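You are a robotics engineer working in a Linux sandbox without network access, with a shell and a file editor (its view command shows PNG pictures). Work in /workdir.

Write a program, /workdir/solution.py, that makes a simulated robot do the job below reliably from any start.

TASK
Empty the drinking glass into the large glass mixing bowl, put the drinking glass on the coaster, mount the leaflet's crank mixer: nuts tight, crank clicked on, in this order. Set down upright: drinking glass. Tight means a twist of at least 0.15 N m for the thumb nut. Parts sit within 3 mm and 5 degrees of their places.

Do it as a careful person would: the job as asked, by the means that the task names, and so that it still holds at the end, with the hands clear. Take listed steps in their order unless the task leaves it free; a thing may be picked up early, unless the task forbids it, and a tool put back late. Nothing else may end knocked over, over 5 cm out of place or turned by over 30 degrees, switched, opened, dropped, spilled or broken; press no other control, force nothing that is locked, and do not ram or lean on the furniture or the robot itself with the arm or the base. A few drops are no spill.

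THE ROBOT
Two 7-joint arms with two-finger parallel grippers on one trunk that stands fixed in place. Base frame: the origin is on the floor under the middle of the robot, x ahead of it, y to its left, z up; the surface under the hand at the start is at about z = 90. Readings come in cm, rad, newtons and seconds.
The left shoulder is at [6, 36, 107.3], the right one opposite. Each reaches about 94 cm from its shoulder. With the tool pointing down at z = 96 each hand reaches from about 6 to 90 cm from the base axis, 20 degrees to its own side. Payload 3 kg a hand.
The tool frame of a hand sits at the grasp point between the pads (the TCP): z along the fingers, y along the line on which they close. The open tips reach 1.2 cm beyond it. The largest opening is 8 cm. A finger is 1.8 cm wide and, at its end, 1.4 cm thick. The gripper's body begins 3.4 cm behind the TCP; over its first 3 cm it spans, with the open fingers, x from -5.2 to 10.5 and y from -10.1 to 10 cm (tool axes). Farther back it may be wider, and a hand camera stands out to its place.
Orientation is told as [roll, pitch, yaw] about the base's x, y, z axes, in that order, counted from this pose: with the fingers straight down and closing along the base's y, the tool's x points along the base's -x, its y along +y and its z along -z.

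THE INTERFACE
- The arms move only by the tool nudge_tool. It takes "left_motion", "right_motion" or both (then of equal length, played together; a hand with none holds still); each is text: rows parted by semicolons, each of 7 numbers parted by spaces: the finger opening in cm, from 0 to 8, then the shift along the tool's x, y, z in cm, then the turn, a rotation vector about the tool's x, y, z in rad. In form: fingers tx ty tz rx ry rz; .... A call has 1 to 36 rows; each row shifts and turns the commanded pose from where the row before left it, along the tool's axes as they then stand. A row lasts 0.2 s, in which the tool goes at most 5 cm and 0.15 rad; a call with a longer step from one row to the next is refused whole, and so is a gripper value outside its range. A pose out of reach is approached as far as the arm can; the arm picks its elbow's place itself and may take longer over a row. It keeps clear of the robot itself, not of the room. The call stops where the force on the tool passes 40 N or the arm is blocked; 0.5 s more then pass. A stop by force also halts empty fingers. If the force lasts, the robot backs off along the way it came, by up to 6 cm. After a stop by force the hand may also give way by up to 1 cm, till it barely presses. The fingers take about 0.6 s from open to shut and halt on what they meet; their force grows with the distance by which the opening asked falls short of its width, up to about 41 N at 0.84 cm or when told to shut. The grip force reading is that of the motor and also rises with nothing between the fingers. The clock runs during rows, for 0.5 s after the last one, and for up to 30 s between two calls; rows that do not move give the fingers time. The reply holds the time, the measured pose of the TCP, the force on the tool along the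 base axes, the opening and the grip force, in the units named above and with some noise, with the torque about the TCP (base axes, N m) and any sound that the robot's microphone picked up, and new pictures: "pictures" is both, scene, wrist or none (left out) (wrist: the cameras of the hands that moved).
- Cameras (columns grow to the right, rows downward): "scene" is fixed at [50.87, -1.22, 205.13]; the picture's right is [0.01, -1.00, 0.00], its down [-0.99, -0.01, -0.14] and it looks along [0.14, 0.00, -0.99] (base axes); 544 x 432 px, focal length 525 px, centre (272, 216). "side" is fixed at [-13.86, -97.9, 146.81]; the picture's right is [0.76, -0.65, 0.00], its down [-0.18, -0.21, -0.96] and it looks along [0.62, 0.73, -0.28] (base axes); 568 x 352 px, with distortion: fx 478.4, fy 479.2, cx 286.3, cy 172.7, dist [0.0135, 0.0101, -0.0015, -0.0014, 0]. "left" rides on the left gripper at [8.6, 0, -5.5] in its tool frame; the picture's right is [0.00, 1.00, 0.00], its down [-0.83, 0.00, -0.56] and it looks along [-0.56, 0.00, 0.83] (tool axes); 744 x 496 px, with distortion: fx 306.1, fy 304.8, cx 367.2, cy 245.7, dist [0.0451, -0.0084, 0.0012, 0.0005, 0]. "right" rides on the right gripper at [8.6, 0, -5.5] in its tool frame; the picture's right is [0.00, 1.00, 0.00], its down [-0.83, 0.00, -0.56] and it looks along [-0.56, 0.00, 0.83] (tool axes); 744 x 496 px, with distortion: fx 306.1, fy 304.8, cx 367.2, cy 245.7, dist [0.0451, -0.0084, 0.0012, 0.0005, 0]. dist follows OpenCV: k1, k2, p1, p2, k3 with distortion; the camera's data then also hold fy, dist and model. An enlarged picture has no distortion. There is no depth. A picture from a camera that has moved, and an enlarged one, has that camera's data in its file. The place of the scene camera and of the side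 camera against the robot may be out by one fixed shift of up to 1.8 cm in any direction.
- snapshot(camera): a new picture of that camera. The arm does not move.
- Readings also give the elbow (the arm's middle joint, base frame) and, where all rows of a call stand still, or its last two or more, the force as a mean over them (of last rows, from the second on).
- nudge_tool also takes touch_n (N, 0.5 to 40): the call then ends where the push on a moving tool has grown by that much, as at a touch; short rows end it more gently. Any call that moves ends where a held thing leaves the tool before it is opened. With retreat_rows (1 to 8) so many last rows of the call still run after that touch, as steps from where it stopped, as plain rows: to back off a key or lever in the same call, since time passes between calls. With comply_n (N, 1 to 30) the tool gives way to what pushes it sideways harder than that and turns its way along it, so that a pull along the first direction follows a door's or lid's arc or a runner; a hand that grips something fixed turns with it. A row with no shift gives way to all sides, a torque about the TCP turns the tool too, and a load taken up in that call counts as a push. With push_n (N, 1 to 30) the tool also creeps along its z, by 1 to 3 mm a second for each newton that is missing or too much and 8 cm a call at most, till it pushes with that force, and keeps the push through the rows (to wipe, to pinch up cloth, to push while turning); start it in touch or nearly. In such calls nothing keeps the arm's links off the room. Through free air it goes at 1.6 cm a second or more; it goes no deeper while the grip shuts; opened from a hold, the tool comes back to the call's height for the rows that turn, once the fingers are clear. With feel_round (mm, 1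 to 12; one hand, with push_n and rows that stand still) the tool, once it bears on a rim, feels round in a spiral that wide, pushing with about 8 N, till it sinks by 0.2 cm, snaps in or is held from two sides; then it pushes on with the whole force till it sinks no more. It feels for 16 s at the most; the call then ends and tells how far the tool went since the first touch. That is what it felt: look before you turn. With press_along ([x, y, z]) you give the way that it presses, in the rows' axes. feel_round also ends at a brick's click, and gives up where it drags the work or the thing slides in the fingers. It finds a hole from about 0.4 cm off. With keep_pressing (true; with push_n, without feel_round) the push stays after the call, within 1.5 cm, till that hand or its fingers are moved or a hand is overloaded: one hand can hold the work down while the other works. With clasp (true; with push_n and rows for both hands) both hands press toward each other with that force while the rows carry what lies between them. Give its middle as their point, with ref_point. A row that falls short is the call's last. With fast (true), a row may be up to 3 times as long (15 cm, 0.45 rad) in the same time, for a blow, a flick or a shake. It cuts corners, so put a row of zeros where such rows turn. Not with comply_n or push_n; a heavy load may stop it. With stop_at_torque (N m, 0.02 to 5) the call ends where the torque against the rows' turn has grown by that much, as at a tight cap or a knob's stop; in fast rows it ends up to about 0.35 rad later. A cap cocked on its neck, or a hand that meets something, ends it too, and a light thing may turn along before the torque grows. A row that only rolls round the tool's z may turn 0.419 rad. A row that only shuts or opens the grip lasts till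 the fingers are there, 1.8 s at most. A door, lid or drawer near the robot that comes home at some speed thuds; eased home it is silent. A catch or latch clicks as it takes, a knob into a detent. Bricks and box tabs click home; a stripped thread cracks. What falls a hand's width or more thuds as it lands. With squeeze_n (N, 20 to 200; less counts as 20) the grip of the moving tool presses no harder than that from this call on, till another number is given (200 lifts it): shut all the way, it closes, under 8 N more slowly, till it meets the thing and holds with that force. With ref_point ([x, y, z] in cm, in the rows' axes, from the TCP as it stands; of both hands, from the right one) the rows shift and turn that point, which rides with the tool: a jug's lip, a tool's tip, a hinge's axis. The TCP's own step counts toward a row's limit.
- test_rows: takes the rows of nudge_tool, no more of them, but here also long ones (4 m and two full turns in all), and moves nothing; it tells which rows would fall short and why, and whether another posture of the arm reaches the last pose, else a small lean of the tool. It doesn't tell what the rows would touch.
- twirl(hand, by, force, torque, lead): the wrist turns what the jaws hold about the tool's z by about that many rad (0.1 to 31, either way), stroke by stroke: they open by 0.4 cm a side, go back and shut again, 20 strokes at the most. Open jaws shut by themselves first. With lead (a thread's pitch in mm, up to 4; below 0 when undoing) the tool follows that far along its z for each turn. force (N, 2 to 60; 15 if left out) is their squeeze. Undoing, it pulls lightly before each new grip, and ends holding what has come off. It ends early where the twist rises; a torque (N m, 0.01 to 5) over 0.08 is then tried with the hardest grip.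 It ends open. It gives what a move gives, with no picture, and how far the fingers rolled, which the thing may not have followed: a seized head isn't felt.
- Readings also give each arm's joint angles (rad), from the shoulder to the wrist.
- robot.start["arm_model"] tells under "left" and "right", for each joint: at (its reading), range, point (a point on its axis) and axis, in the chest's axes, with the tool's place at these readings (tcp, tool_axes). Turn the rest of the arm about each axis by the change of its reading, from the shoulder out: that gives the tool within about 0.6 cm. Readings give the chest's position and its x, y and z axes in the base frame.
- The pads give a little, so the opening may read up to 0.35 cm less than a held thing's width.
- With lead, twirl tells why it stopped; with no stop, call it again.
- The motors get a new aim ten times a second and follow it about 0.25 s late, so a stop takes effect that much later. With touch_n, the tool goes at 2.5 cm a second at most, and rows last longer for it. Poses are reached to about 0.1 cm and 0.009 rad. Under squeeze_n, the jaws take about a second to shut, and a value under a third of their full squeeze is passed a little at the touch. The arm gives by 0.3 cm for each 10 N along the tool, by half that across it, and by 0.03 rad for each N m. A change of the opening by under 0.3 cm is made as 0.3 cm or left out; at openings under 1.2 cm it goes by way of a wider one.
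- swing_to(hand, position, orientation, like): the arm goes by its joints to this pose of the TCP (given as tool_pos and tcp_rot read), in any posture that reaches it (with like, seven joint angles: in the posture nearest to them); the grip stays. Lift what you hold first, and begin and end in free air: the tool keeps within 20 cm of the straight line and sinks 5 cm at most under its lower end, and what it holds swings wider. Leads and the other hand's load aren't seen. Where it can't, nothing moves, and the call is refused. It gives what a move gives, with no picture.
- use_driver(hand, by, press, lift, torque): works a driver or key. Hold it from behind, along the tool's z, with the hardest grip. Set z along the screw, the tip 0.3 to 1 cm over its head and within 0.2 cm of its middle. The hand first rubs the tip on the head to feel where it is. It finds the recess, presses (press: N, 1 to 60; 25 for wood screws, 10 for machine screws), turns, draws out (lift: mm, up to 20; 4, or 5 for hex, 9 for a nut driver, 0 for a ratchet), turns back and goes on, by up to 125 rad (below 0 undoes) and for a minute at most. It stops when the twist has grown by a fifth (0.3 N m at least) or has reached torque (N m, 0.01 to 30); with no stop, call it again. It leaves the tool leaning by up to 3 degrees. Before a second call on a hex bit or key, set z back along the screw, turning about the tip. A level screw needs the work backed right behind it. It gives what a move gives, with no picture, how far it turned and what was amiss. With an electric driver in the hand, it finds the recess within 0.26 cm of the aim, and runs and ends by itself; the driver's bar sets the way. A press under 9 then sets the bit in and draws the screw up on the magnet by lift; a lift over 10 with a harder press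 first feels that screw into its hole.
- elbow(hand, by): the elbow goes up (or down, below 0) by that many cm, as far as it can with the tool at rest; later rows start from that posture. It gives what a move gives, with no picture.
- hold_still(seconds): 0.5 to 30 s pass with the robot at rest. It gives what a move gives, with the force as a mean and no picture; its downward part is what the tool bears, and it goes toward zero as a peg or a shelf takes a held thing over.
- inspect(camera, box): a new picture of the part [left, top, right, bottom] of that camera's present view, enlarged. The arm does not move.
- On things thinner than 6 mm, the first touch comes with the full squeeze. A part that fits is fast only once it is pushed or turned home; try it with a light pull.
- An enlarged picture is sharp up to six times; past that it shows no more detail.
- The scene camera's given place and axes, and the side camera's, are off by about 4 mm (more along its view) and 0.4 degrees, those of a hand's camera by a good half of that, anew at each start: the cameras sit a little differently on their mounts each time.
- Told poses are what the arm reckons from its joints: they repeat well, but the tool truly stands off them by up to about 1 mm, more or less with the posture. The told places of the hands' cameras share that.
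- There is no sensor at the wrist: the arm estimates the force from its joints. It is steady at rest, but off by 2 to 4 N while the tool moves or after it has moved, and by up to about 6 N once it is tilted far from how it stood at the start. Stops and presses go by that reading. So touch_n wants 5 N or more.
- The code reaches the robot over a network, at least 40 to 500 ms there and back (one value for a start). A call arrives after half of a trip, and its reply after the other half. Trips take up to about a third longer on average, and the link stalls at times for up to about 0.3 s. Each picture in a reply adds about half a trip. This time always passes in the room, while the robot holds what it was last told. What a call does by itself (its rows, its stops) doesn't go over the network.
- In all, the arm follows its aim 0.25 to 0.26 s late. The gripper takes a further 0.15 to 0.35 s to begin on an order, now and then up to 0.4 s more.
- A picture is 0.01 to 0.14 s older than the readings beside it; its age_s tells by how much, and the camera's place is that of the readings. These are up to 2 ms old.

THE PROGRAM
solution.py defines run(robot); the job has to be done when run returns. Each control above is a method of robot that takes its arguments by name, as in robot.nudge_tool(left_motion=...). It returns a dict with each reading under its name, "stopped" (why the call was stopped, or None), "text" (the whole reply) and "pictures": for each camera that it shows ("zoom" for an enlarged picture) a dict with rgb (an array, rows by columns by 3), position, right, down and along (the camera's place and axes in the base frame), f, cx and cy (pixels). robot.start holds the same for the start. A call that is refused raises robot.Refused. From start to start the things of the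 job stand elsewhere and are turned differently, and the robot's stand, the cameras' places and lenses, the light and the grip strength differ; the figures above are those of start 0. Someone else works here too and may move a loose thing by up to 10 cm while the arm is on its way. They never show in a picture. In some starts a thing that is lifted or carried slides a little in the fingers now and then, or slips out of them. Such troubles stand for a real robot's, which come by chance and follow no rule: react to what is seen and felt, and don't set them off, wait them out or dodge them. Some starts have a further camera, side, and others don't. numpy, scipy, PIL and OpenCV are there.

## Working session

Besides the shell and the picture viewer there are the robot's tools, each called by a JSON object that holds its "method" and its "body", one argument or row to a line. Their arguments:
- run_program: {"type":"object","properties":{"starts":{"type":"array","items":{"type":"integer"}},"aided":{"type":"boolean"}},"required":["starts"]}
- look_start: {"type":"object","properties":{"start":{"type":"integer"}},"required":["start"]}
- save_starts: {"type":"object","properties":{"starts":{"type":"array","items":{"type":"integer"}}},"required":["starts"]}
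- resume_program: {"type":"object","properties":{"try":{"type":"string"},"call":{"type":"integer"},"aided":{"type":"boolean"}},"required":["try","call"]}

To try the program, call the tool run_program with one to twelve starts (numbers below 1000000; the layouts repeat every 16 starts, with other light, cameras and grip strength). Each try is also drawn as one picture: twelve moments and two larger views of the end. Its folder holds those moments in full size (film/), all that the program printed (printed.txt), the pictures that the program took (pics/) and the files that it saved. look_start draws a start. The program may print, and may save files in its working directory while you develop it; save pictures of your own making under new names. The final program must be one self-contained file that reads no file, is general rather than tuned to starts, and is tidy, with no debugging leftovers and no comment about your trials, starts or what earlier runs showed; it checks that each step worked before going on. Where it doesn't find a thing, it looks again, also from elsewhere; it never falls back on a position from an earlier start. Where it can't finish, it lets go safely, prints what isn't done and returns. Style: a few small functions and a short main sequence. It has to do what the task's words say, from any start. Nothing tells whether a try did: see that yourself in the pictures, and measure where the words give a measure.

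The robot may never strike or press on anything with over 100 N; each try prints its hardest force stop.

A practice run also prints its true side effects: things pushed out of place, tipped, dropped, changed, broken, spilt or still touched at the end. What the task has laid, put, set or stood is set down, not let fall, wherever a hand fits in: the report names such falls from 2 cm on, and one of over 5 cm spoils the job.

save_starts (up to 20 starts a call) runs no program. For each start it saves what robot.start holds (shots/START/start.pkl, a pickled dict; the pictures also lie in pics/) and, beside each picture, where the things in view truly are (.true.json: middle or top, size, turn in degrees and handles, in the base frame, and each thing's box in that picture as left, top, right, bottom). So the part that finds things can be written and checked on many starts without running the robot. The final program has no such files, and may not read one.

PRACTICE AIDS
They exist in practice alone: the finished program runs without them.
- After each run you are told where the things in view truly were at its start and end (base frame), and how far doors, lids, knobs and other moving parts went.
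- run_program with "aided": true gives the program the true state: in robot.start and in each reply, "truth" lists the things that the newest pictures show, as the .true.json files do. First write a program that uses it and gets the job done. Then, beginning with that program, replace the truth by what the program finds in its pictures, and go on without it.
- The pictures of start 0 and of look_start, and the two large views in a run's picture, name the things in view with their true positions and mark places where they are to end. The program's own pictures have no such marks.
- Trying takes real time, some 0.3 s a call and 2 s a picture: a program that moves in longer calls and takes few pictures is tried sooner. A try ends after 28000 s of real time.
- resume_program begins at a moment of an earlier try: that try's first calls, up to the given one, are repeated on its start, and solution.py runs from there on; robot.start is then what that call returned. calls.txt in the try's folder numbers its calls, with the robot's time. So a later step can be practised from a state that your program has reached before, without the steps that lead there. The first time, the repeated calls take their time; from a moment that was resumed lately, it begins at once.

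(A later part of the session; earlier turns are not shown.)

```bash
cd /workdir; cat src/e_arm.py src/f_plan.py
```

```text
# ---------------------------------------------------------------- the arms

class Arm:
    """An arm with its kinematics, its camera and the thing that it holds."""

    def __init__(self, robot, side):
        start, model = robot.start, robot.start['arm_model'][side]
        chest = frame(start['chest axes'], start['chest position'])
        self.robot, self.side, self.sign = robot, side, 1 if side == 'left' else -1
        self.zero, self.limits = np.array(model['at']), np.array(model['range']) + [0.1, -0.1]
        self.limits[3, 0] = 0.6
        self.pivots, self.axes = apply(chest, model['point']), unit(np.array(model['axis'])) @ chest[:3, :3].T
        self.twists = np.array([np.pad(np.cross(axis, [X, Y, Z, -pivot]).T, ((0, 1), (0, 0)))
                                for axis, pivot in zip(self.axes, self.pivots)])
        self.tip = chest @ frame(model['tool_axes'], model['tcp'])
        self.park = tool_pose((35, 45 * self.sign, 125))
        self.held = self.grasp = self.grip = None
        self.opening, self.correction, self.exit = 8.0, np.eye(4), []
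        self.read(start)

    def read(self, reply):
        self.reply, self.joints = reply, np.array(reply[self.side + '_joint angles'])
        self.pose = tool_pose(reply[self.side + '_tool_pos'], *reply[self.side + '_tcp_rot'][::-1])
        self.width = reply[self.side + '_opening']
        if self.held:
            self.held.pose = self.pose @ self.grip
        return reply

    def forward(self, joints):
        """The tool's pose and each joint's pivot and axis."""
        angles = (joints - self.zero)[:, None, None]
        turns = np.eye(4) + sin(angles) * self.twists + (1 - cos(angles)) * self.twists @ self.twists
        links = np.array(list(accumulate(turns, np.matmul)))
        pivots, axes = np.einsum('nij,knj->kni', links[:, :3, :3], [self.pivots, self.axes])
        return links[-1] @ self.tip, pivots + links[:, :3, 3], axes

    def solve(self, goal, joints):
        """The joint angles with which the arm comes to goal from these, or None."""
        for _ in range(14):
            pose, pivots, axes = self.forward(joints)
            error = np.r_[(place(goal) - place(pose)) / 30, rotvec(goal, pose)]
            if norm(error) < 0.003:
                return joints
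            slopes = np.c_[np.cross(axes, place(pose) - pivots) / 30, axes]
            free = (2 * abs(self.limits.T - joints).min(0)).clip(0.05, 1)[:, None] * slopes
            step = free @ np.linalg.solve(slopes.T @ free + 1e-3 * np.eye(6), error * min(1, 0.4 / norm(error)))
            joints = (joints + step).clip(*self.limits.T)

    def stretch(self, tool):
        """How far the wrist is from the shoulder."""
        return norm(apply(tool, -21 * Z) - self.pivots[0])

    def send(self, rows, **options):
        text = '; '.join(' '.join(f'{value:.4f}' for value in (self.opening, *row)) for row in rows)
        return self.read(self.robot.nudge_tool(**{self.side + '_motion': text}, pictures='none', **options))

    def move(self, *way, step=4.0, angle=0.12, **options):
        """Goes through the poses. Tells whether it came through without a stop."""
        poses = [self.pose]
        for pose in way:
            poses += between(poses[-1], pose, step, angle)
        rows = [[*place(change), *rotvec(change)] for change in inv(poses[:-1]) @ poses[1:]]
        for first in range(0, len(rows), 36):
            if self.send(rows[first:first + 36], **options)['stopped']:
                return False
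        return norm(place(self.pose) - place(way[-1])) < 1.5

    def go(self, *way, **options):
        if not self.move(*way, **options):
            raise Trouble(f"the {self.side} arm fell short: {self.reply['stopped'] or 'out of reach'}")

    def feel(self, *way, step=0.25):
        """Goes gently through the poses, up to a touch. Tells how far short of the last one it stopped."""
        self.move(*way, step=step, angle=0.03, touch_n=6)
        return norm(place(self.pose) - place(way[-1]))

    def set_fingers(self, opening):
        self.opening = min(opening, 8)
        self.send(np.zeros((1, 6)))

    @property
    def load(self):
        return self.held and (self.held.shape, self.grip)

    def snapshot(self):
        return self.robot.snapshot(camera=self.side)['pictures'][self.side]

    def view(self, picture, pose, with_load=True):
        screens = [(fingers(round(self.width, 1)), pose)]
        if with_load and self.held and self.held.kind != 'glass':
            screens.append((self.held.shape, pose @ self.grip))
        return View(picture, pose @ self.correction @ inv(pose), screens)

    def calibrate(self, shots):
        """Finds the camera's true place from pictures of the open fingers, each with the tool's pose."""
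        views = [View(picture, inv(pose)) for picture, pose in shots]
        seen, _ = fit(OPEN_PADS, np.eye(4), views, [0.3] * 3 + [0.004] * 3, (0.3, 0.15, 0.07, 0.03), shift(*views[0].eye))
        self.correction = inv(seen)


# ---------------------------------------------------------------- planning

# pose: of the tool in the part's frame. mounts: whether the part can be fitted from this hold.
Grasp = namedtuple('Grasp', 'pose width opening cost mounts aside')
# poses: those that a part may take in the frame of the base. depth: how far above them it hovers first.
Seat = namedtuple('Seat', 'base poses depth')
Plan = namedtuple('Plan', 'arm grasp way entry')
ALL_ROUND = range(0, 360, 15)
REACH = 80.5


def either_side(middle, *offsets):
    return sorted({sign * middle + side * offset for offset in (0, *offsets) for sign in (1, -1) for side in (1, -1)})


def grasps(point, width, spins, leans, skews=(0,), backs=(0,), cost=0.0, mounts=False, spare=1.6, aside=0.0):
    """Ways to close on a point of a part. The hand is spun about the part's z, skewed about x,
    leans about its line of closing (degrees) and stands back along its fingers."""
    spins, skews, leans = [[(turn(axis, radians(angle)), angle) for angle in angles]
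                           for axis, angles in ((Z, spins), (X, skews), (Y, leans))]
    centre, tips = shift(*point), [turn(Y, pi) @ shift(z=-back) for back in backs]
    return [Grasp(centre @ spun @ skewed @ leaning @ tip, width, min(width + spare, 8),
                  cost + min(abs(skew), abs(skew - 90)) / 60 + (tip[2, 3] - backs[0]) / 2 + mounts * abs(lean) / 100, mounts, aside)
            for (spun, _), (skewed, skew), (leaning, lean), tip in product(spins, skews, leans, tips)]


@lru_cache
def grasps_of(kind):
    level, across = [angle + 90 for angle in either_side(90, 10, 20)], either_side(90, *range(7, 57, 7))
    if kind == 'glass':
        return sum([grasps((0, 0, 8.1), 7.8, ALL_ROUND, (0, 6, 12), mounts=True, aside=side) for side in (3.1, -3.1)], [])
    if kind == 'bridge':
        return sum([grasps((x, 0, -0.1), 4.8, (0, 180), either_side(0, 20), cost=abs(x) / 8, mounts=True, spare=2.2)
                    for x in (0, 5, -5)], [])
    if kind == 'gearbox':
        return (grasps((0, 0, 2.1), 4, (0, 180), either_side(0, 15), mounts=True, spare=2)
                + grasps((0, 0, 4.7), 1, ALL_ROUND, either_side(0, 20), cost=0.5, mounts=True))
    if kind == 'nut':
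        return (grasps((0, 0, 1.45), 2.65, range(0, 360, 10), [0], mounts=True, spare=1.3)
                + grasps((0, 0, 1.1), 2.65, ALL_ROUND, either_side(20, 10), backs=[0.6], cost=0.3, mounts=True, spare=1.3))
    if kind == 'crank':
        return (grasps((0, 0, 1.5), 2.2, (0, 180), [0], mounts=True)
                + grasps((5.6, 0, 3.6), 2.35, either_side(90, 10, 20), either_side(75, 8, 16, 24, 32), backs=(0.3, 0.6))
                + sum([grasps(point, width, (90, -90), across, (80, 90, 100), (0.3, 0.6), 0.3)
                       for point, width in (((2.9, 0, 0.55), 1.1), ((0, 0, 0.95), 1.9), ((5.6, 0, 2.3), 4.6))], []))
    return (sum([grasps((0, 0, z), 1.4, ALL_ROUND, either_side(lean), backs=[0.3 * (lean > 0)], mounts=True)
                 for lean, z in ((0, 1.95), (10, 1.8), (20, 1.85), (40, 1.8), (55, 1.7), (65, 1.65), (72, 1.6))], [])
            + grasps((0, 0, 0.1), 3.7, level, across, either_side(0, 10, 20), (0.2, 0.7), 0.1, spare=1.3)
            + grasps((0, 0, 1.5), 1.4, level, across, either_side(0, 12), [0.6], 0.5)
            + grasps((0, 0, -2.65), 0.5, level, either_side(90, 7, 14), either_side(0, 12), [0.6], 0.4, spare=2)
            + grasps((0, 0, -0.5), 1.8, (0, 180), across, range(69, 112, 7), [2.0], 0.7, spare=1.4)
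            + sum([grasps((0, 0, z), 2.8, level, across, either_side(0, 9, 18, 27, 36, 45), (0.4, 0.8), 0.3, spare=2)
                   for z in (-6.9, -8)], []))


class Room:
    """Points on all that is in the way, and the test of moves against them."""

    def __init__(self, things, clutter):
        self.points = np.vstack([clutter, *[apply(thing.pose, thing.shape.cloud) for thing in things]])
        self.tree = cKDTree(self.points)
        self.ceiling = 2 + max(apply(thing.pose, thing.shape.corners)[:, 2].max() for thing in things if thing.kind != 'leaflet')

    def gap(self, shape, pose):
        corners = apply(pose, shape.corners)
        low, high = corners.min(0), corners.max(0)
        if low[2] < TABLE:
            return -1
        near = self.points[self.tree.query_ball_point((low + high) / 2, norm(high - low) / 2 + 1)]
        return shape.distance(apply(inv(pose), near[near[:, 2] > low[2] - 2]), min(1.5, low[2] - TABLE))

    def hand_gap(self, tool, opening):
        return self.gap(PALM, tool) if self.gap(fingers(opening), tool) > 0.14 else -1

    def arm_gap(self, arm, joints):
        tool, pivots, _ = arm.forward(joints)
        balls = np.r_[[apply(tool, -21 * Z)], np.linspace(pivots[5], pivots[3], 6)]
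        return np.minimum(self.tree.query(balls)[0], balls[:, 2] - TABLE).min() - 6.5

    def trace(self, arm, joints, way, opening, load=None, least=0.25):
        """The joint angles at the end of a way of tool poses, or None if it is blocked or out of reach.

        load: the shape of what is held and its pose in the hand."""
        legs = [between(*pair, 1.8, 0.12) for pair in zip(way, way[1:])]
        for pose in [pose for leg in legs for pose in leg[::-3][::-1]]:
            joints = arm.solve(pose, joints)
            if joints is None or joints[5] < 0.2 or self.arm_gap(arm, joints) < 0:
                return None
        for pose in sum(legs, [])[::-1]:
            if self.hand_gap(pose, opening) < least or load and self.gap(load[0], pose @ load[1]) < 0.1:
                return None
        return joints

    def raised(self, arm, tool, load=None):
        """The pose above tool at which the hand and its load pass over everything, drawn in to be in reach."""
        corners = np.vstack([PALM.corners, 1.5 * Z, *([apply(load[1], load[0].corners)] if load else [])])
        tool = shift(z=max(0, self.ceiling - apply(tool, corners)[:, 2].min())) @ tool
        inward = unit((arm.pivots[0] - place(tool)) * [1, 1, 0])
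        return shift(*inward * max(0, arm.stretch(tool) - 79) * 1.15) @ tool

    def route(self, arm, joints, start, end, opening, load=None, least=0.25):
        """A way from one tool pose to another, over the top if they are far apart, and the joint angles then, or None."""
        if norm(place(end) - place(start)) < 4 and norm(rotvec(end, start)) < 0.3:
            if (reached := self.trace(arm, joints, [start, end], opening, load, least)) is not None:
                return [end], reached
        first, last = self.raised(arm, start, load), self.raised(arm, end, load)
        middle = (place(first) + place(last) + place(arm.park)) / 3 * [1, 1, 0] + Z * max(first[2, 3], last[2, 3])
        for yaw in (None, 0, pi / 2, -pi / 2):
            via = [] if yaw is None else [self.raised(arm, tool_pose(middle, yaw), load)]
            way = [start, first, *via, last, end]
            if (reached := self.trace(arm, joints, way, opening, load, least)) is not None:
                return way[1:], reached


def entries(tool, part_pose, grasp):
    """Ways by which the open hand may come to a grasp, as shifts of the tool."""
    along = tool[:3, 2]
    if grasp.aside:
        aside = np.cross(tool[:3, 1], -part_pose[:3, 2]) * grasp.aside
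        return [[aside + 5 * Z, aside]]
    ways = [[-5 * along], [-3 * along], [-10 * along]]
    if abs(tool[2, 1]) < 0.2 and along[2] > -0.95:
        ways += [[4 * Z], [(0.5 * Z - 7 * unit(along * [1, 1, 0])), 0.5 * Z]]
    return ways


def plan_entry(room, arm, part, grasp, least):
    """The way to a hover near the part, the way on to the grasp and the joint angles there, or None."""
    tool = part.pose @ grasp.pose
    for steps in entries(tool, part.pose, grasp):
        entry = [shift(*step) @ tool for step in steps] + [tool]
        if room.hand_gap(entry[0], grasp.opening) > least and arm.stretch(entry[0]) < REACH:
            route = room.route(arm, arm.joints, arm.pose, entry[0], grasp.opening, None, least)
            if route and (joints := room.trace(arm, route[1], entry, grasp.opening, None, least)) is not None:
                return route[0], entry, joints


def plan_lift(room, arm, joints, tool, part, grip, width, least):
    """The way up with a part, if need be first sideways, and the joint angles then, or None."""
    slides = [[1.3 * Z, (reach * cos(angle), reach * sin(angle), 1.3)] for reach in (3, 6, 10, 14) for angle in radians(ALL_ROUND)]
    for steps in [[10.5 * Z if part.hangs else 2.5 * Z], *slides]:
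        lift = [shift(*step) @ tool for step in steps]
        if min(room.hand_gap(lift[-1], width), room.gap(part.shape, lift[-1] @ grip) + least - 0.1) > least:
            lift.append(room.raised(arm, lift[-1], (part.shape, grip)))
            if (reached := room.trace(arm, joints, [lift[0], *lift], width, (part.shape, grip), least)) is not None:
                return lift, reached


def release_opening(grasp):
    return min(grasp.width + 1, 8)


def plan_delivery(room, arm, joints, start, shape, grip, grasp, seats, suits=None):
    """The seat, the part's pose on it and the way to a hover over that, or None."""
    opening, ranked = release_opening(grasp), []
    for seat in seats:
        for pose in seat.poses:
            tool = seat.base.pose @ pose @ inv(grip)
            way = [shift(z=seat.depth) @ tool, tool, *[shift(*step) @ tool for step in entries(tool, tool @ grip, grasp)[0][::-1]]]
            if max(map(arm.stretch, way)) < REACH and (gap := room.hand_gap(tool, opening)) > 0.3:
                ranked.append((norm(rotvec(tool, start)) / 3 - gap, seat, pose, way))
    for _, seat, pose, way in sorted(ranked, key=lambda choice: choice[0])[:14]:
        route = room.route(arm, joints, start, way[0], grasp.width, (shape, grip))
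        if route and room.trace(arm, route[1], way, opening) is not None and (not suits or suits(arm, grip, seat.base.pose @ pose)):
            return seat, pose, route[0]


def open_grasps(room, arms, part, mounting):
    """The arms and grasps for a part that are in reach and clear of the table, handiest first."""
    choices = [grasp for grasp in grasps_of(part.kind) if grasp.mounts >= mounting]
    tools = part.pose @ np.array([grasp.pose for grasp in choices])
    lowest = (tools[:, 2, :3] @ PALM.corners.T).min(1) + tools[:, 2, 3]
    efforts = [grasp.cost for grasp in choices] + tools[:, 2, 2] + 0.1 * tools[:, 0, 0] + abs(tools[:, 2, 1])
    ranked = []
    for arm in arms:
        stretch = norm(tools[:, :3, 3] - 21 * tools[:, :3, 2] - arm.pivots[0], axis=1)
        ranked += [(efforts[i] + max(0, stretch[i] - 60) / 40, arm, choices[i])
                   for i in np.flatnonzero((tools[:, 2, 2] < -0.3) & (lowest > TABLE + 0.3) & (stretch < REACH))]
    return [(arm, grasp) for _, arm, grasp in sorted(ranked, key=lambda choice: choice[0])]


def plan_move(room, choices, part, seats, suits=None, margins=(1.0, 0.6, 0.3)):
    """The first of the choices of arm and grasp that takes a part to one of the seats, with most room, or None."""
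    gaps = {}
    for least in margins:
        tries = 0
        for arm, grasp in choices:
            if id(grasp) not in gaps:
                gaps[id(grasp)] = room.hand_gap(part.pose @ grasp.pose, grasp.opening)
            if gaps[id(grasp)] < least or (tries := tries + 1) > 10 and tries % 5:
                continue
            if entry := plan_entry(room, arm, part, grasp, least):
                grip = inv(grasp.pose)
                lift = plan_lift(room, arm, entry[2], entry[1][-1], part, grip, grasp.width, least)
                if lift and plan_delivery(room, arm, lift[1], lift[0][-1], part.shape, grip, grasp, seats, suits):
                    return Plan(arm, grasp, *entry[:2])
            if tries > 80:
                break


def plan_pour(room, arm, grip, bowl):
    """The way to the bowl and the tool poses that tip the glass over it, away from the camera, or None."""
    load, tilts = (SHAPES['glass'], grip), np.arange(0, 109, 4)
    lip = shift(-4.06, 0, -10.8) @ turn(Z, -heading(-grip[0]))
    inward = unit((arm.pivots[0] - bowl.at) * [1, 1, 0])
    for rise, draw, swing in product((0, 1.5, 3, 4.5), (0, 2.5, 5), radians([-60, -45, -75, -30, -90, 60, 45, 75])):
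        way = [shift(*bowl.at + inward * (draw + np.interp(tilt, (0, 30), (6, 0)))
                     + Z * np.interp(tilt, (0, 65), (23.5, 15 + rise))) @ turn(Z, heading(inward) + swing)
               @ turn(Y, radians(tilt)) @ lip @ inv(grip) for tilt in tilts]
        if room.hand_gap(way[-1], 8) > 1 and (route := room.route(arm, arm.joints, arm.pose, way[0], 8, load)):
            if room.trace(arm, route[1], way, 8, load, 1) is not None:
                return route[0], way
```

```bash
cd /workdir; cat src/g_job.py src/h_main.py
```

```text
# ---------------------------------------------------------------- looking, taking and putting

# Where a hand looks the table over from: x, y on its own side, z and pitch.
LOOKOUTS = [(52, 34, 128, 0.3), (68, 30, 124, 0.15), (68, 8, 122, 0), (50, 8, 128, 0.3)]
# For each part: what it goes on, its poses there and how far above them it is clear of that.
MOUNTS = {
    'glass': ('coaster', [all_ways(shift(z=0.6), 24)], 2),
    'bridge': ('bowl', [all_ways(turn(Z, pi / 2) @ shift(z=11.35), 2)], 3),
    'beater': ('bridge', [[shift(x) @ spin for spin in all_ways(shift(), 24)] for x in (HOLE, -HOLE)], 10.6),
    'gearbox': ('bridge', [all_ways(shift(z=0.68), 2)], 3),
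    'nut': ('gearbox', [[shift(x) @ spin for spin in all_ways(shift(z=1), 24)] for x in (STUD, -STUD)], 2),
    'crank': ('gearbox', [all_ways(shift(z=4.1), 2)], 1.5),
}
# A held part may be as it was, have sagged or have turned: the support that each needs more, and the doubt.
SLIDES = [(0, [0.03] * 3 + [0.003] * 3), (0.02, [0.04, 0.04, 0.6] + [0.003] * 3), (0.06, [0.4] * 3 + [0.12] * 3)]


class Cell:
    """The arms and what is known of the table."""

    def __init__(self, robot):
        self.robot, self.arms = robot, [Arm(robot, side) for side in ('left', 'right')]
        self.things, self.clutter, self.places, self.surveys = [], None, None, 0
        self.table = Thing('coaster', shift(z=TABLE))

    def all(self, kind):
        found = [thing for thing in self.things if thing.kind == kind]
        if not found:
            raise Trouble(f'the {kind} is not to be seen')
        return found

    def holder(self):
        return next((arm for arm in self.arms if arm.held), None)

    def others(self, *but):
        return [thing for thing in self.things if thing not in (*but, *[arm.held for arm in self.arms])]

    def screens(self, *but):
        return [(thing.shape, thing.pose) for thing in self.others(*but) if thing.kind != 'glass']

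    def room(self, *but):
        return Room(self.others(*but), self.clutter)

    def relocate(self, thing, pose):
        for rider in [other for other in self.things if other.base is thing]:
            self.relocate(rider, pose @ inv(thing.pose) @ rider.pose)
        thing.pose = pose

    def travel(self, arm, goal):
        route = self.things and self.room().route(arm, arm.joints, arm.pose, goal, round(arm.width, 1), arm.load, -2)
        arm.go(*(route[0] if route else [shift(z=max(0, 122 - arm.pose[2, 3])) @ arm.pose, goal]))

    def make_way(self, arm=None):
        """Parks the arms but this one."""
        for other in self.arms:
            if other is not arm and norm(place(other.pose) - place(other.park)) > 2:
                self.travel(other, other.park)

    def survey(self):
        """Looks the table over, each time from other places, and finds anew what is not where it was."""
        views, back, yaw = [], (0, 8, 3)[self.surveys % 3], (0, 0.4, -0.4)[self.surveys % 3]
        for arm in self.arms:
            self.make_way(arm)
            shots = []
            if not arm.held and arm.opening < 8:
                arm.set_fingers(8)
            for x, y, z, pitch in LOOKOUTS:
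                self.travel(arm, tool_pose((x - back, y * arm.sign, z), yaw * arm.sign, 0 if arm.held else pitch))
                shots.append((arm.snapshot(), arm.pose))
            if not self.surveys:
                arm.calibrate(shots)
            views += [arm.view(*shot) for shot in shots]
        self.surveys += 1
        for thing in self.others():
            if not thing.base and not self.finds_again(thing, views):
                self.things.remove(thing)
        self.things = find_things(views, self.things)
        self.clutter, self.places = find_clutter(views, self.others())

    def finds_again(self, thing, views):
        screens = screens_of(self.others(thing))
        pose, score = thing.refit(best_views(views, thing.middle, 4, []) or views, doubt_of(thing), screens)
        return score > needed(thing.kind) and thing.distance(pose) < 0.8

    def look(self, arm):
        """A view from the arm's camera. The hold on its load is measured in it."""
        picture = arm.snapshot()
        if part := arm.held:
            views, screens, axes = [arm.view(picture, arm.pose, False)], self.screens(), shift(*place(arm.pose))
            finds = [(*part.refit(views, doubt, screens, axes), cost) for cost, doubt in SLIDES]
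            if max(score for _, score, _ in finds) < 0.35:
                guesses = [shift(z=-sag) @ arm.pose @ turn(axis, angle) @ arm.grip
                           for sag, axis, angle in product((0, 1), (X, Y, Z), (-0.6, -0.3, 0.3, 0.6))]
                finds += [(*part.refit(views, SLIDES[2][1], screens, axes, guess), 0.12) for guess in guesses]
            pose, score, _ = max(finds, key=lambda find: find[1] - find[2])
            if score < 0.2:
                raise Trouble(f'the {part.kind} has shifted in the hand')
            part.pose, arm.grip = pose, inv(arm.pose) @ pose
        return arm.view(picture, arm.pose)

    def measure(self, thing, views):
        """Sets a thing's pose from near views. Tells how far that is from the one known before."""
        pose, score = thing.refit(views, doubt_of(thing), self.screens(thing))
        aslant = thing.kind == 'bowl' and views[-1].camera[2, 2] > -0.97
        if score < (0.12 if aslant else 0.2) or aslant and thing.distance(pose) > 1.2:
            raise Trouble(f'the {thing.kind} is not where it was')
        moved = thing.distance(pose)
        if not aslant:
            self.relocate(thing, pose)
        return moved

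    def overview(self):
        """Measures the bowl from straight above, where its rim shows truly, and returns that view."""
        bowl, room = self.all('bowl')[0], self.room()
        free = sorted([arm for arm in self.arms if not arm.held], key=lambda arm: -arm.sign * bowl.at[1])
        for arm, yaw in product(free, (0, 0.6, 1.2, 1.6)):
            tool = tool_pose((0, 0, 0), yaw * arm.sign, 0.6)
            tool = shift(*bowl.at + 36 * Z - apply(tool, (8.6, 0, -5.5))) @ tool
            if arm.stretch(tool) < 78 and room.route(arm, arm.joints, arm.pose, tool, 8):
                self.make_way(arm)
                arm.set_fingers(8)
                self.travel(arm, tool)
                view = self.look(arm)
                self.measure(bowl, [view])
                return view
        raise Trouble('the bowl is out of reach')

    def seats(self, kind):
        """The seats for a kind of part that are still free."""
        base, sites, depth = MOUNTS[kind]
        base = self.all(base)[0]
        taken = [thing.at for thing in self.things if thing.kind == kind and thing.base]
        return [Seat(base, poses, depth) for poses in sites if all(norm(place(base.pose @ poses[0]) - at) > 2 for at in taken)]

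    def stops(self, part):
        """The seats for a part, then places on the table to take it anew, each with the test that it leads on."""
        room, stops = self.room(part), [(self.seats(part.kind), None)]
        rests = {'beater': [turn(Y, 1.48)], 'crank': [shift(), part.pose]}.get(part.kind, [shift()])
        spots = {tuple(min(self.places, key=lambda spot: norm(spot - (44, y)))) for y in (0, 18, -18)}
        for rest in rests:
            points = apply(rest, part.shape.corners)
            rest = shift(*-(points.min(0) + points.max(0))[:2] / 2, -points[:, 2].min()) @ rest

            def leads_on(arm, grip, pose, seats=stops[-1][0], mounting=len(stops) == 1, known={}):
                if (key := (mounting, pose.tobytes())) not in known:
                    staged = Thing(part.kind, pose)
                    known[key] = plan_move(room, open_grasps(room, self.arms, staged, mounting), staged, seats, None, [1.0])
                return known[key]
            stops.append(([Seat(self.table, [shift(*spot) @ pose for pose in all_ways(rest, 12)], 2) for spot in spots], leads_on))
        return stops

    def plan(self, parts, suits=None):
        """A part, and a plan that takes it to its seat or else to a stop on the way."""
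        for level, part in product(range(3), parts):
            room = self.room(part)
            for seats, leads_on in self.stops(part)[level:level + 1]:
                if plan := plan_move(room, open_grasps(room, self.arms, part, not level), part, seats, leads_on or suits):
                    return part, plan
        raise Trouble(f'no hand can get at the {parts[0].kind}')

    def reach_for(self, part):
        """Brings an open hand straight down round a seated part, with room to turn, and returns the arm."""
        room = self.room(*[thing for thing in self.things if part in (thing, thing.base)])
        for arm, grasp in open_grasps(room, self.arms, part, True):
            if grasp.pose[2, 2] < -0.999 and (entry := plan_entry(room, arm, part, grasp, 0.3)) and abs(entry[2][6] + 0.6) < 1.8:
                self.approach(part, Plan(arm, grasp, *entry[:2]))
                return arm
        raise Trouble(f'no hand can get at the {part.kind}')

    def approach(self, part, plan):
        """Brings the open hand round a part, minding the part on the way."""
        arm, grasp = plan.arm, plan.grasp
        self.make_way(arm)
        arm.set_fingers(grasp.opening)
        arm.go(*plan.way)
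        views = [self.look(arm)]
        self.measure(part, views)
        entry = [shift(*place(pose) - place(plan.entry[-1])) @ part.pose @ grasp.pose for pose in plan.entry]
        if self.room(part).trace(arm, arm.joints, [arm.pose, *entry], grasp.opening, None, 0.1) is None:
            raise Trouble(f'the way to the {part.kind} is blocked')
        arm.go(entry[0])
        arm.grasp, arm.exit = grasp, entry[-2::-1]
        if arm.feel(*entry[1:]) > 0.6:
            raise Trouble(f'the hand met something on its way to the {part.kind}')
        self.measure(part, [*views, self.look(arm)])
        arm.feel(part.pose @ grasp.pose)

    def take(self, part, plan):
        arm, grasp = plan.arm, plan.grasp
        self.approach(part, plan)
        arm.set_fingers(0)
        if arm.width < 0.2 or abs(arm.width - grasp.width) > 1.2:
            raise Trouble(f'the fingers missed the {part.kind}')
        grip = inv(arm.pose) @ part.pose
        arm.held, arm.grip, part.base = part, shift(y=-apply(grip, place(grasp.pose))[1]) @ grip, None
        part.pose = arm.pose @ arm.grip
        self.look(arm)
        for least in (1.0, 0.6, 0.3, 0):
            if lift := plan_lift(self.room(), arm, arm.joints, arm.pose, part, arm.grip, round(arm.width, 1), least):
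                break
        arm.exit = []
        arm.go(*(lift[0] if lift else [shift(z=12) @ arm.pose]), step=2.5)
        self.look(arm)
        return arm

    def align(self, arm, seat, pose, height, asides=()):
        """Brings the load to a height over its seat, by what the camera shows of both."""
        def hover():
            return shift(z=height) @ seat.base.pose @ pose @ inv(arm.grip)
        views, room = [], self.room()
        for aside in asides:
            tool = shift(*unit(hover()[:3, 1] * [1, 1, 0]) * aside) @ hover()
            if room.trace(arm, arm.joints, [arm.pose, tool], round(arm.width, 1), arm.load) is not None:
                arm.go(tool)
                views.append(self.look(arm))
        for _ in range(4):
            arm.go(hover())
            views.append(self.look(arm))
            if seat.base is not self.table:
                self.measure(seat.base, views)
            if arm.held.distance(hover() @ arm.grip) < 0.4:
                return arm.go(hover())
        raise Trouble(f'the {arm.held.kind} does not come into line')

    def lower(self, arm, seat, pose, offset):
        """Lowers the load onto its seat, offset along the tool's x and y. Tells whether it went all the way."""
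        part, staged = arm.held, seat.base is self.table
        self.align(arm, seat, pose, seat.depth, (3.5, -3.5) * (not staged and part.kind in ('gearbox', 'nut', 'crank')))
        if seat.depth > 5:
            if arm.feel(shift(z=2.2 - seat.depth) @ arm.pose, step=0.4) > 0.5:
                return False
            self.align(arm, seat, pose, 2.2)
        goal = seat.base.pose @ pose
        tool = goal @ inv(arm.grip) @ shift(*offset)
        arm.feel(shift(z=0.9) @ tool, shift(z=-0.3) @ tool, step=0.12)
        self.look(arm)
        return abs(apply(part.pose, part.shape.corners) - apply(goal, part.shape.corners))[:, 2].max() < (1 if staged else 0.42)

    def release(self, arm, part):
        arm.held, arm.exit = None, []
        arm.set_fingers(release_opening(arm.grasp))
        arm.go(*[shift(*step) @ arm.pose for step in entries(arm.pose, part.pose, arm.grasp)[0][::-1]], step=2)

    def put(self, arm):
        """Puts the load on its seat, or else at a stop on the way. Tells whether it is seated."""
        part = arm.held
        stops = self.stops(part)[not arm.grasp.mounts:]
        for seats, suits in stops + [(seats, None) for seats, suits in stops if suits]:
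            if delivery := plan_delivery(self.room(), arm, arm.joints, arm.pose, part.shape, arm.grip, arm.grasp, seats, suits):
                break
        else:
            raise Trouble(f'there is no way to put the {part.kind} down')
        seat, pose, way = delivery
        self.make_way(arm)
        arm.go(*way)
        for offset in ((0, 0), (0.13, 0), (-0.13, 0), (0, 0.13), (0, -0.13)):
            if self.lower(arm, seat, pose, offset):
                break
            arm.go(shift(z=seat.depth + (seat.base.pose @ pose)[2, 3] - part.at[2]) @ arm.pose, step=1)
        else:
            raise Trouble(f'the {part.kind} does not go home')
        if part.kind == 'crank' and seat.base is not self.table:
            pose = shift(z=-0.7) @ pose
            self.click(arm)
        self.release(arm, part)
        part.pose = seat.base.pose @ pose
        if self.measure(part, [self.look(arm)]) < 0.9 and seat.base is not self.table:
            part.base = seat.base
        return bool(part.base)

    def click(self, arm):
        for push in (15, 30):
            if 'snap' in arm.send(np.zeros((8, 6)), push_n=push)['text']:
                return
        raise Trouble('the crank does not click on')

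    def recover(self):
        """Draws the hands back and looks everything over again."""
        for arm in self.arms:
            if arm.held and arm.width < 0.2:
                self.things.remove(arm.held)
                arm.held = None
            if arm.exit:
                arm.held = None
                arm.set_fingers(arm.grasp.opening)
                arm.move(*arm.exit, step=1)
                arm.exit = []
        self.survey()


# ---------------------------------------------------------------- the job

def pour(cell):
    bowl, glasses = cell.all('bowl')[0], cell.all('glass')
    arm = cell.holder() or cell.take(*cell.plan(glasses, lambda arm, grip, _: plan_pour(cell.room(*glasses), arm, grip, bowl)))
    if not (plan := plan_pour(cell.room(), arm, arm.grip, bowl)):
        raise Trouble('there is no room to pour')
    cell.make_way(arm)
    arm.go(*plan[0], step=2.5)
    cell.measure(bowl, [cell.look(arm)])
    arm.go(*plan[1], step=1, angle=0.036)
    cell.robot.hold_still(seconds=3)
    arm.go(*plan[1][::-1])


def mount(cell, kind):
    if kind == 'bridge':
        cell.overview()
    for _ in range(5):
        loose = [part for part in cell.all(kind) if not part.base]
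        if cell.put(cell.holder() or cell.take(*cell.plan(loose))):
            return
    raise Trouble(f'the {kind} does not stay in its place')


def twist(arm):
    """The mean torque on the tool about the vertical."""
    return np.mean([arm.robot.hold_still(seconds=0.5)[arm.side + '_moment'][2] for _ in range(6)])


def screw(cell):
    nut = next(nut for nut in cell.all('nut') if nut.base and not nut.tight)
    arm = cell.reach_for(nut)
    for _ in range(7):
        reply = arm.read(cell.robot.twirl(hand=arm.side, by=31, force=15, lead=1, torque=0.06))
        arm.opening = arm.width
        if 'rose' not in (reply['stopped'] or ''):
            continue
        arm.go(about(place(arm.pose), turn(Z, -arm.joints[6])) @ arm.pose)
        arm.set_fingers(0)
        arm.send([np.zeros(6)] * 6 + [(0, 0, 0, 0, 0, 0.05)] * 12, push_n=8)
        loaded = twist(arm)
        arm.set_fingers(4)
        nut.tight = loaded - twist(arm) > 0.2
        if nut.tight:
            break
    cell.release(arm, nut)
    cell.measure(nut.base, [cell.look(arm)])
    if not nut.tight:
        raise Trouble('the nut does not get tight')


def centre(cell):
    """Moves the mixer back to the middle of the bowl, should the tightening have shifted it."""
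    bowl, gearbox = cell.all('bowl')[0], cell.all('gearbox')[0]
    for _ in range(4):
        cell.measure(gearbox, [cell.overview()])
        offset = (bowl.at - gearbox.at) * [1, 1, 0]
        if norm(offset) < 0.15:
            return
        arm = cell.reach_for(gearbox)
        arm.set_fingers(0)
        cell.measure(gearbox, [cell.look(arm)])
        arm.feel(shift(*offset) @ arm.pose, step=0.1)
        cell.release(arm, gearbox)
    raise Trouble('the mixer does not stay in the middle of the bowl')


STEPS = [('empty the glass into the bowl', pour), ('put the glass on the coaster', mount, 'glass'),
         ('set the bridge on the bowl', mount, 'bridge'), *[('hang a beater in the bridge', mount, 'beater')] * 2,
         ('put the gearbox on', mount, 'gearbox'), *[('put a nut on', mount, 'nut'), ('tighten a nut', screw)] * 2,
         ('centre the mixer', centre), ('click the crank on', mount, 'crank')]


def attempt(cell, step, *details):
    """Does a step; after a mishap it looks again and tries anew."""
    for tries_left in range(2, -1, -1):
        try:
            if tries_left < 2:
                cell.recover()
            return step(cell, *details)
        except Trouble as trouble:
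            print(trouble)
            if not tries_left:
                raise


def run(robot):
    cell = Cell(robot)
    cell.survey()
    for name, *step in STEPS:
        attempt(cell, *step)
    cell.make_way()
```

```bash
cd /workdir; cat dev/hooks.py dev/lib.py dev/build.py dev/lg.sh dev/mont.py dev/pl1.py; ls; ls runs | tail -30; ls shots | wc -l
```

```text
# ================================================================ development hooks
import base64, pickle, time, traceback
np.set_printoptions(precision=2, suppress=True, linewidth=200)
_log = open('log.txt', 'w')
_S = dict(calls=0, truth=[], clock=0, pic=0, t0=time.time())
def log(*a):
    print(f"[{_S['calls']}]", *a, file=_log, flush=True)
class Proxy:
    def __init__(s, r): s.r, s.start, s.Refused = r, r.start, r.Refused
    def __getattr__(s, name):
        def call(**k):
            rep = getattr(s.r, name)(**k); _S['calls'] += 1
            if isinstance(rep, dict):
                if name == 'snapshot': _S['truth'] = rep.get('truth') or []; _S['pic'] = _S['calls']
                _S['clock'] = rep.get('clock', _S['clock'])
                extra = [l.replace('the force on the tool changed by as much as was asked', 'TOUCH')[:100] for l in rep.get('text', '').split('\n') if l.startswith(('stopped', 'heard', 'fingers rolled')) or 'short' in l]
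                side = k.get('hand') or ('left' if 'left_motion' in k else 'right')
                if name == 'twirl' or extra or 'push_n' in k or (_VERBOSE and name == 'nudge_tool'):
                    log('   ', name, side, {a: b for a, b in k.items() if a in ('touch_n', 'push_n')}, rep.get(side + '_tool_pos'), 'F', rep.get(side + '_ft_force'), 'op', rep.get(side + '_opening'), extra)
            return rep
        return call
_NAMES = {'bowl': ['large glass mixing bowl'], 'bridge': ['mixer bridge'], 'glass': ['drinking glass'], 'nut': ['thumb nut']}
_MID = {'glass': (0, 0, 5.4), 'bowl': (0, 0, 5.15), 'coaster': (0, 0, .3), 'bridge': (0, 0, .3), 'beater': (0, 0, -3.8), 'gearbox': (0, 0, 2.35), 'nut': (0, 0, .8), 'crank': (2.85, 0, 2.3)}
def _err(th):
    if th.kind not in _MID: return ''
    c = apply(th.pose, _MID[th.kind])
    T = [t for t in _S['truth'] if t['name'] in _NAMES.get(th.kind, [th.kind]) and 'centre' in t]
    tilt = np.degrees(np.arccos(min(1, th.pose[2, 2])))
    txt = f"at {c} yaw {np.degrees(heading(th.pose[:3, 0])):.1f} tilt {tilt:.1f}"
    if T:
        t = min(T, key=lambda t: norm(c - t['centre'])); txt += f" ERR {c - t['centre']} true yaw {t.get('yaw')} tilt {t.get('tilt')}"
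    return txt
def _overlay(view, th, tag):
    im = (np.exp(view.image) - 16).clip(0, 255).astype(np.uint8)[:, :, ::-1].copy()
    m = match_edges(th.shape, th.pose, view, .06)
    for u, r in zip(view.project(m[:, :3]), m):
        ok = r[7] * np.exp(-.5 * (r[6] / .08) ** 2) > .4
        cv2.circle(im, tuple((u * 16).astype(int)), 18, (0, 255, 0) if ok else (255, 0, 255), -1, cv2.LINE_AA, 4)
    cv2.putText(im, f"{_S['pic']} {tag} {th.kind}", (8, 24), 0, .8, (0, 255, 255), 2)
    cv2.imwrite(f"ov_{_S['pic']:03d}_{tag}_{th.kind.replace(' ', '')}.jpg", im)
_refit = Thing.refit
def _refit2(s, views, *a, **k):
    r = _refit(s, views, *a, **k); _S['scores'] = _S.get('scores', []) + [round(float(r[1]), 2)]; _S['views'] = views; _S['tried'] = Thing(s.kind, r[0]); return r
Thing.refit = _refit2
def _wrap(cls, name, before=None, after=None):
    f = getattr(cls, name)
    def g(s, *a, **k):
        if before: before(s, *a)
        try: r = f(s, *a, **k)
        except Trouble as e:
            if not getattr(e, 'seen', 0):
                e.seen = 1; log('TROUBLE in', name, e, _S.get('scores'))
                if name in ('look', 'measure'): _overlay(_S['views'][-1], _S['tried'], 'fail')
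            raise
        if after: after(s, r, *a)
        return r
    setattr(cls, name, g)
def _clear(*a): _S['scores'] = []
def _after_look(c, r, arm):
    if arm.held:
        log('  held', arm.held.kind, _S['scores'], 'slid %.2f' % arm.held.distance(arm.pose @ _S['grip']), 'w', arm.width, _err(arm.held)); _overlay(_S['views'][-1], arm.held, 'held')
def _before_look(c, arm): _clear(); _S['grip'] = arm.grip
_wrap(Cell, 'look', _before_look, _after_look)
_wrap(Cell, 'measure', _clear, lambda c, r, th, views, *a: (log('  meas', th.kind, _S['scores'], f'n{len(views)} moved {r:.2f}', _err(th)), _overlay(views[-1], th, 'meas')))
_wrap(Cell, 'survey', None, lambda c, r, *a: log('survey', ' '.join(f'{t.kind}:{t.score:.2f}@{t.at[:2].round(0)}' for t in c.things)))
def _tdesc(T): return f"{place(T)} lean {np.degrees(np.arccos(-T[2,2])):.0f} yaw {np.degrees(heading(-T[:3,0])):.0f}"
_wrap(Cell, 'approach', lambda c, part, p: log('approach', part.kind, p.arm.side, 'w', p.grasp.width, 'mounts', p.grasp.mounts, _tdesc(p.entry[-1])), lambda c, r, part, p: log('  at', _tdesc(p.arm.pose), 'q', p.arm.joints))
_wrap(Cell, 'take')
_wrap(Cell, 'lower', lambda c, arm, seat, pose, *a: log('lower', arm.held.kind, 'on', 'table' if seat.base is c.table else seat.base.kind, _tdesc(seat.base.pose @ pose @ inv(arm.grip))),
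      lambda c, r, arm, seat, pose, *a: log('  lowered', r, 'off', arm.held.at - place(seat.base.pose @ pose), 'dist %.2f' % arm.held.distance(seat.base.pose @ pose), 'q', arm.joints))
_wrap(Cell, 'put', None, lambda c, r, *a: log('put ->', r))
_twist = twist
def twist(arm):
    r = _twist(arm); log('   twist %.3f' % r, arm.joints[6]); return r
def _dump(cell, k):
    ix = lambda t: None if t is None else cell.things.index(t)
    st = dict(step=k, calls=_S['calls'], things=[{**t.__dict__, 'shape': None, 'base': ix(t.base)} for t in cell.things],
              cell={a: b for a, b in cell.__dict__.items() if a not in ('robot', 'arms', 'things', 'table')},
              arms=[{**a.__dict__, 'robot': None, 'reply': None, 'held': ix(a.held), 'grasp': a.grasp and tuple(a.grasp)} for a in cell.arms])
    pickle.dump(st, open(f'state_{k:02d}.pkl', 'wb'))
def _restore(robot, st):
    cell = Cell.__new__(Cell); cell.__dict__.update(st['cell']); cell.robot = robot; cell.table = Thing('coaster', shift(z=TABLE))
    cell.things = [Thing(d['kind'], d['pose']) for d in st['things']]
    for t, d in zip(cell.things, st['things']): t.__dict__.update({**d, 'shape': t.shape, 'base': None if d['base'] is None else cell.things[d['base']]})
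    cell.arms = []
    for d in st['arms']:
        a = Arm.__new__(Arm); a.__dict__.update(d); a.robot = robot; a.held = None if d['held'] is None else cell.things[d['held']]; a.grasp = d['grasp'] and Grasp(*d['grasp']); cell.arms.append(a)
    _S['calls'] = st['calls']
    return cell
_attempt = attempt
_wrap(Cell, 'recover', lambda c: log('RECOVER'))
_wrap(Cell, 'plan', lambda *a: _S.update(tp=time.process_time()), lambda *a: log('planned in %.0f s' % (time.process_time() - _S['tp'])))
_wrap(Arm, 'go')
_print = print
def print(*a, **k):
    if 'file' not in k: log('PRINT', *a)
    _print(*a, **k)
def attempt(cell, step, *details):
    k = _S['step'] = _S.get('step', -1) + 1
    if k >= _LAST: raise SystemExit
    _dump(cell, k); log('==== step', k, STEPS[k][0], 'clock', _S['clock'], 'real %.0f' % (time.time() - _S['t0']))
    return _attempt(cell, step, *details)
_run = run
def run(robot):
    robot = Proxy(robot)
    try:
        if _RESUME:
            st = pickle.loads(base64.b64decode(_RESUME)); cell = _restore(robot, st); _S['step'] = st['step'] - 1
            for name, *step in STEPS[st['step']:]: attempt(cell, *step)
            cell.make_way()
        else: _run(robot)
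    except SystemExit: pass
    except Exception: log(traceback.format_exc()); print(traceback.format_exc()[-150:])
    log('end clock', _S['clock'], 'real %.0f' % (time.time() - _S['t0']))
import glob, json, os, sys, time, pickle
SRC = ''.join(open(f).read() for f in sorted(glob.glob('/workdir/src/[a-z]_*.py')))
exec(compile(SRC, 'solution', 'exec'))
np.set_printoptions(precision=3, suppress=True, linewidth=200)
def load(path):
    path = path.replace('.png', '').replace('.json', '')
    p = json.load(open(path + '.json'))
    p = {k: (np.array(v, float) if isinstance(v, list) else v) for k, v in p.items()}
    p['rgb'] = cv2.imread(path + '.png')[:, :, ::-1].copy()
    return p
def save(name, *ims, cols=None):
    cols = cols or len(ims)
    ims = [np.dstack([i] * 3) if i.ndim == 2 else i for i in ims]
    rows = [ims[i:i + cols] for i in range(0, len(ims), cols)]
    out = []
    for r in rows:
        h = max(i.shape[0] for i in r)
        out.append(np.hstack([np.pad(i, ((0, h - i.shape[0]), (0, 0), (0, 0))) for i in r]))
    w = max(i.shape[1] for i in out)
    cv2.imwrite('/workdir/pics/' + name + '.png', np.vstack([np.pad(i, ((0, 0), (0, w - i.shape[1]), (0, 0))) for i in out])[:, :, ::-1].astype(np.uint8))
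def rundir(s): return glob.glob(f'/workdir/runs/00[56]_start{s}')[0]
def truth(s): return json.load(open(rundir(s) + '/truth.json'))
def rgb_of(view): return (np.exp(view.image) - 16).clip(0, 255).astype(np.uint8)
def overlay(view, items, k=1, im=None, spread=0.06, crop=None, hidden=False):
    if im is None: im = cv2.resize(rgb_of(view), None, fx=k, fy=k, interpolation=cv2.INTER_CUBIC)
    allp = []
    for shape, pose in items:
        m = match_edges(shape, pose, view, spread)
        if hidden:
            for u in (view.project(apply(pose, shape.cloud)) + .5) * k - .5: cv2.circle(im, tuple((u * 16).astype(int)), 10, (0, 200, 255), -1, cv2.LINE_AA, 4)
        if not len(m): continue
        uv = (view.project(m[:, :3]) + .5) * k - .5; allp.append(uv)
        for u, r in zip(uv, m):
            ok = r[7] * np.exp(-.5 * (r[6] / max(spread, .08)) ** 2) > .4
            cv2.circle(im, tuple((u * 16).astype(int)), 14, (0, 255, 0) if ok else (255, 0, 255), -1, cv2.LINE_AA, 4)
    if crop and allp:
        u = np.vstack(allp); a = np.maximum(u.min(0) - crop, 0).astype(int); b = (u.max(0) + crop).astype(int)
        im = im[a[1]:b[1], a[0]:b[0]]
    return im
def fitto(im, w, h):
    k = min(w / im.shape[1], h / im.shape[0]); im = cv2.resize(im, None, fx=k, fy=k, interpolation=cv2.INTER_AREA)[:h, :w]
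    return np.pad(im, ((0, h - im.shape[0]), (0, w - im.shape[1]), (0, 0)))
def mount_of(pic, tool):
    return inv(tool) @ View(pic).camera
def describe(T):
    return f"{place(T).round(2)} yaw {np.degrees(heading(T[:3,0])):.1f} z {T[:3,2].round(3)}"
MOUNT = np.eye(4); MOUNT[:3] = np.transpose([[0, 1, 0], unit(np.array([-0.827, 0, -0.562])), unit(np.array([-0.562, 0, 0.827])), [8.555, 0, -5.405]])
def tool_of(pic): return View(pic).camera @ inv(MOUNT)
def calib(pics, B=np.eye(4)):
    V = [View(p, B @ inv(tool_of(p))) for p in pics]
    A, sc = fit(OPEN_PADS, np.eye(4), V, [.3] * 3 + [.004] * 3, (.3, .15, .07, .03), shift(*place(MOUNT)))
    return inv(A) @ B, sc
def view_of(pic, C, g=8):
    T = tool_of(pic); return View(pic, T @ C @ inv(T), [(fingers(g), T)])
_cache = {}
def dataset(s):
    """survey views and zoom views of a layout"""
    if s in _cache: return _cache[s]
    fs = sorted(glob.glob(rundir(s) + '/pics/*.png'))[5:]
    sv, zv = [], []
    B = {k[1]: about(place(M), turn(x[3:6])) for k, (M, x) in pickle.load(open('/workdir/dev/cal1.pkl', 'rb')).items() if k[0] == s and os.environ.get('ROT')}
    C = {side: calib([load(f) for f in fs if side in os.path.basename(f)], B.get(side, np.eye(4)))[0] for side in ('left', 'right')}
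    for f in fs:
        b = os.path.basename(f)
        if 'left' in b: side = 'left'
        if 'right' in b: side = 'right'
        (zv if 'zoom' in b else sv).append(view_of(load(f), C[side]))
    _cache.clear(); _cache[s] = sv, zv
    return sv, zv
def shots(run):
    """call number -> picture file"""
    d = glob.glob(f'/workdir/runs/{run}*')[0]
    calls = [int(l.split()[0]) for l in open(d + '/calls.txt') if l.split()[-1] in ('snapshot', 'inspect')]
    fs = [f for f in sorted(glob.glob(d + '/pics/*.png')) if not os.path.basename(f).startswith('000')]
    return dict(zip(calls[::-1], fs[::-1]))
import sys, glob, base64, pickle, argparse
a = argparse.ArgumentParser(); a.add_argument('--resume'); a.add_argument('--last', type=int, default=99); a.add_argument('--final', action='store_true'); a.add_argument('-v', action='store_true'); a = a.parse_args()
src = ''.join(open(f).read() for f in sorted(glob.glob('/workdir/src/[a-z]_*.py')))
if not a.final:
    st = open(a.resume, 'rb').read() if a.resume else b''
    if st: print('resume at call', pickle.loads(st)['calls'])
    src += f"\n_RESUME = {base64.b64encode(st)!r}\n_LAST = {a.last}\n_VERBOSE = {a.v}\n" + open('/workdir/dev/hooks.py').read()
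compile(src, 'solution.py', 'exec')
open('/workdir/solution.py', 'w').write(src)
#!/bin/bash
# lg.sh run [from] [to]: compact log
f=$(ls -d /workdir/runs/$1*)/log.txt
awk -v a=${2:-0} -v b=${3:-9999} '{n=substr($1,2)+0; if ($1 !~ /^\[/ || (n>=a && n<=b)) print}' $f | sed -E 's/ +/ /g; s/\[ /[/g; s/; the commanded pose.*//; s/nudge_tool //; s/true yaw/ty/; s/ stopped in row/ row/' | cut -c1-${W:-170}
import sys
sys.path.insert(0, '/workdir/dev')
from lib import *
# mont.py cols scale run/n[mhfr][:c] ... : overlays (or raw pictures) of these calls
cols, k = int(sys.argv[1]), float(sys.argv[2]); ims = []
for a in sys.argv[3:]:
    if '/' in a: run, a = a.split('/'); d = glob.glob(f'/workdir/runs/{run}')[0]
    a, *crop = a.split(':')
    if a[-1] == 'r': fs = [shots(run)[int(a[:-1])]]
    else: fs = sorted(glob.glob(f'{d}/ov_{int(a.rstrip("mhf")):03d}_{a[-1] if a[-1] in "mhf" else ""}*.jpg'))
    im = cv2.imread(fs[0])
    if crop: im = cv2.resize(im[200:448, 186:558], None, fx=2, fy=2, interpolation=cv2.INTER_CUBIC)
    cv2.putText(im, run[-2:] + '/' + a, (8, 480), 0, .8, (0, 255, 255), 2)
    ims.append(cv2.resize(im, (int(744 * k), int(496 * k)), interpolation=cv2.INTER_AREA))
while len(ims) % cols: ims.append(ims[0] * 0)
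cv2.imwrite('/workdir/pics/m.png', np.vstack([np.hstack(ims[i:i + cols]) for i in range(0, len(ims), cols)]))
from lib import *
class Fake:
    def __init__(s, n): s.start = pickle.load(open(f'/workdir/shots/{n}/start.pkl', 'rb'))
def parked(n):
    arms = [Arm(Fake(n), side) for side in ('left', 'right')]
    for a in arms:
        for P in between(a.pose, a.park, 5, .2): a.joints = a.solve(P, a.joints)
        a.pose = a.park
    return arms
def scene(n):
    th = [Thing(*t) for t in pickle.load(open(f'/workdir/dev/things{n}.pkl', 'rb'))]
    for t in th: t.settle(th)
    f = f'/workdir/dev/clutter{n}.pkl'
    if not os.path.exists(f): pickle.dump(find_clutter(dataset(n)[0], th), open(f, 'wb'))
    return th, *pickle.load(open(f, 'rb'))
def gd(room, part, r):
    if not r: return 'NONE'
    g = r.grasp; T = part.pose @ g.pose
    return f"{r.arm.side[0]} w{g.width} c{g.cost:.1f} t{np.degrees(np.arccos(-T[2,2])):.0f} y{np.degrees(heading(-T[:3,0])):.0f} g{room.hand_gap(T, g.opening):.1f}"
if __name__ == '__main__':
  for n in map(int, sys.argv[1:]):
    th, clutter, places = scene(n); arms = parked(n)
    get = lambda k: [t for t in th if t.kind == k]
    bowl = get('bowl')[0]; bridge = get('bridge')[0]; gear = get('gearbox')[0]
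    table = Thing('coaster', shift(z=90)); out = []
    def do(part, seats, tag):
        t0 = time.time(); room = Room([t for t in th if t is not part], clutter)
        r = plan_move(room, open_grasps(room, arms, part, True), part, seats); txt = gd(room, part, r)
        if not r:
            spot = min(places, key=lambda p: norm(p - (38, 0)))
            rests = [shift(z=1.88) @ turn(Y, 1.5) @ shift(z=3)] if part.kind == 'beater' else [shift()]
            if part.kind == 'crank': rests.append(shift(z=-90) @ shift(*-part.at * [1, 1, 0]) @ part.pose)
            for k, rest in enumerate(rests):
                st = [Seat(table, [shift(*spot) @ P for P in all_ways(rest, 12)], 2)]
                r1 = plan_move(room, open_grasps(room, arms, part, False), part, st); txt = f'STAGE{k} ' + gd(room, part, r1)
                if r1: break
        part.pose = seats[0].base.pose @ seats[0].poses[0]
        if 'STAGE' in txt or tag in ('gear',) or time.time() - t0 > 2: out.append(f'{tag}: {txt} {time.time()-t0:.0f}s')
    do(get('glass')[0], [Seat(get('coaster')[0], all_ways(shift(z=.6), 24), 2)], 'glass')
    do(bridge, [Seat(bowl, all_ways(turn(Z, pi / 2) @ shift(z=11.3), 2), 3)], 'bridge')
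    for b, x in zip(sorted(get('beater'), key=lambda b: (not b.hangs, -b.at[1])), (HOLE, -HOLE)): do(b, [Seat(bridge, [shift(x) @ P for P in all_ways(shift(), 24)], 10.6)], 'beater')
    do(gear, [Seat(bridge, all_ways(shift(z=.65), 2), 3.2)], 'gear')
    for b, x in zip(get('nut'), (STUD, -STUD)): do(b, [Seat(gear, [shift(x) @ P for P in all_ways(shift(z=.4), 24)], 2.7)], 'nut')
    do(get('crank')[0], [Seat(gear, all_ways(shift(z=3.4), 2), 2.3)], 'crank')
    print(n, ' | '.join(out), flush=True)
dev
pics
runs
shots
solution.py
src
start0
005_start2
005_start3
005_start5
005_start6
005_start7
005_start8
006_start10
006_start11
006_start12
006_start13
006_start14
006_start15
006_start4
006_start9
007_start12
008_start12
009_start12
010_start12
011_start12
012_start12
013_start12
014_start0
014_start1
014_start2
014_start3
015_start12
016_start0
016_start2
016_start5
016_start9
16
```

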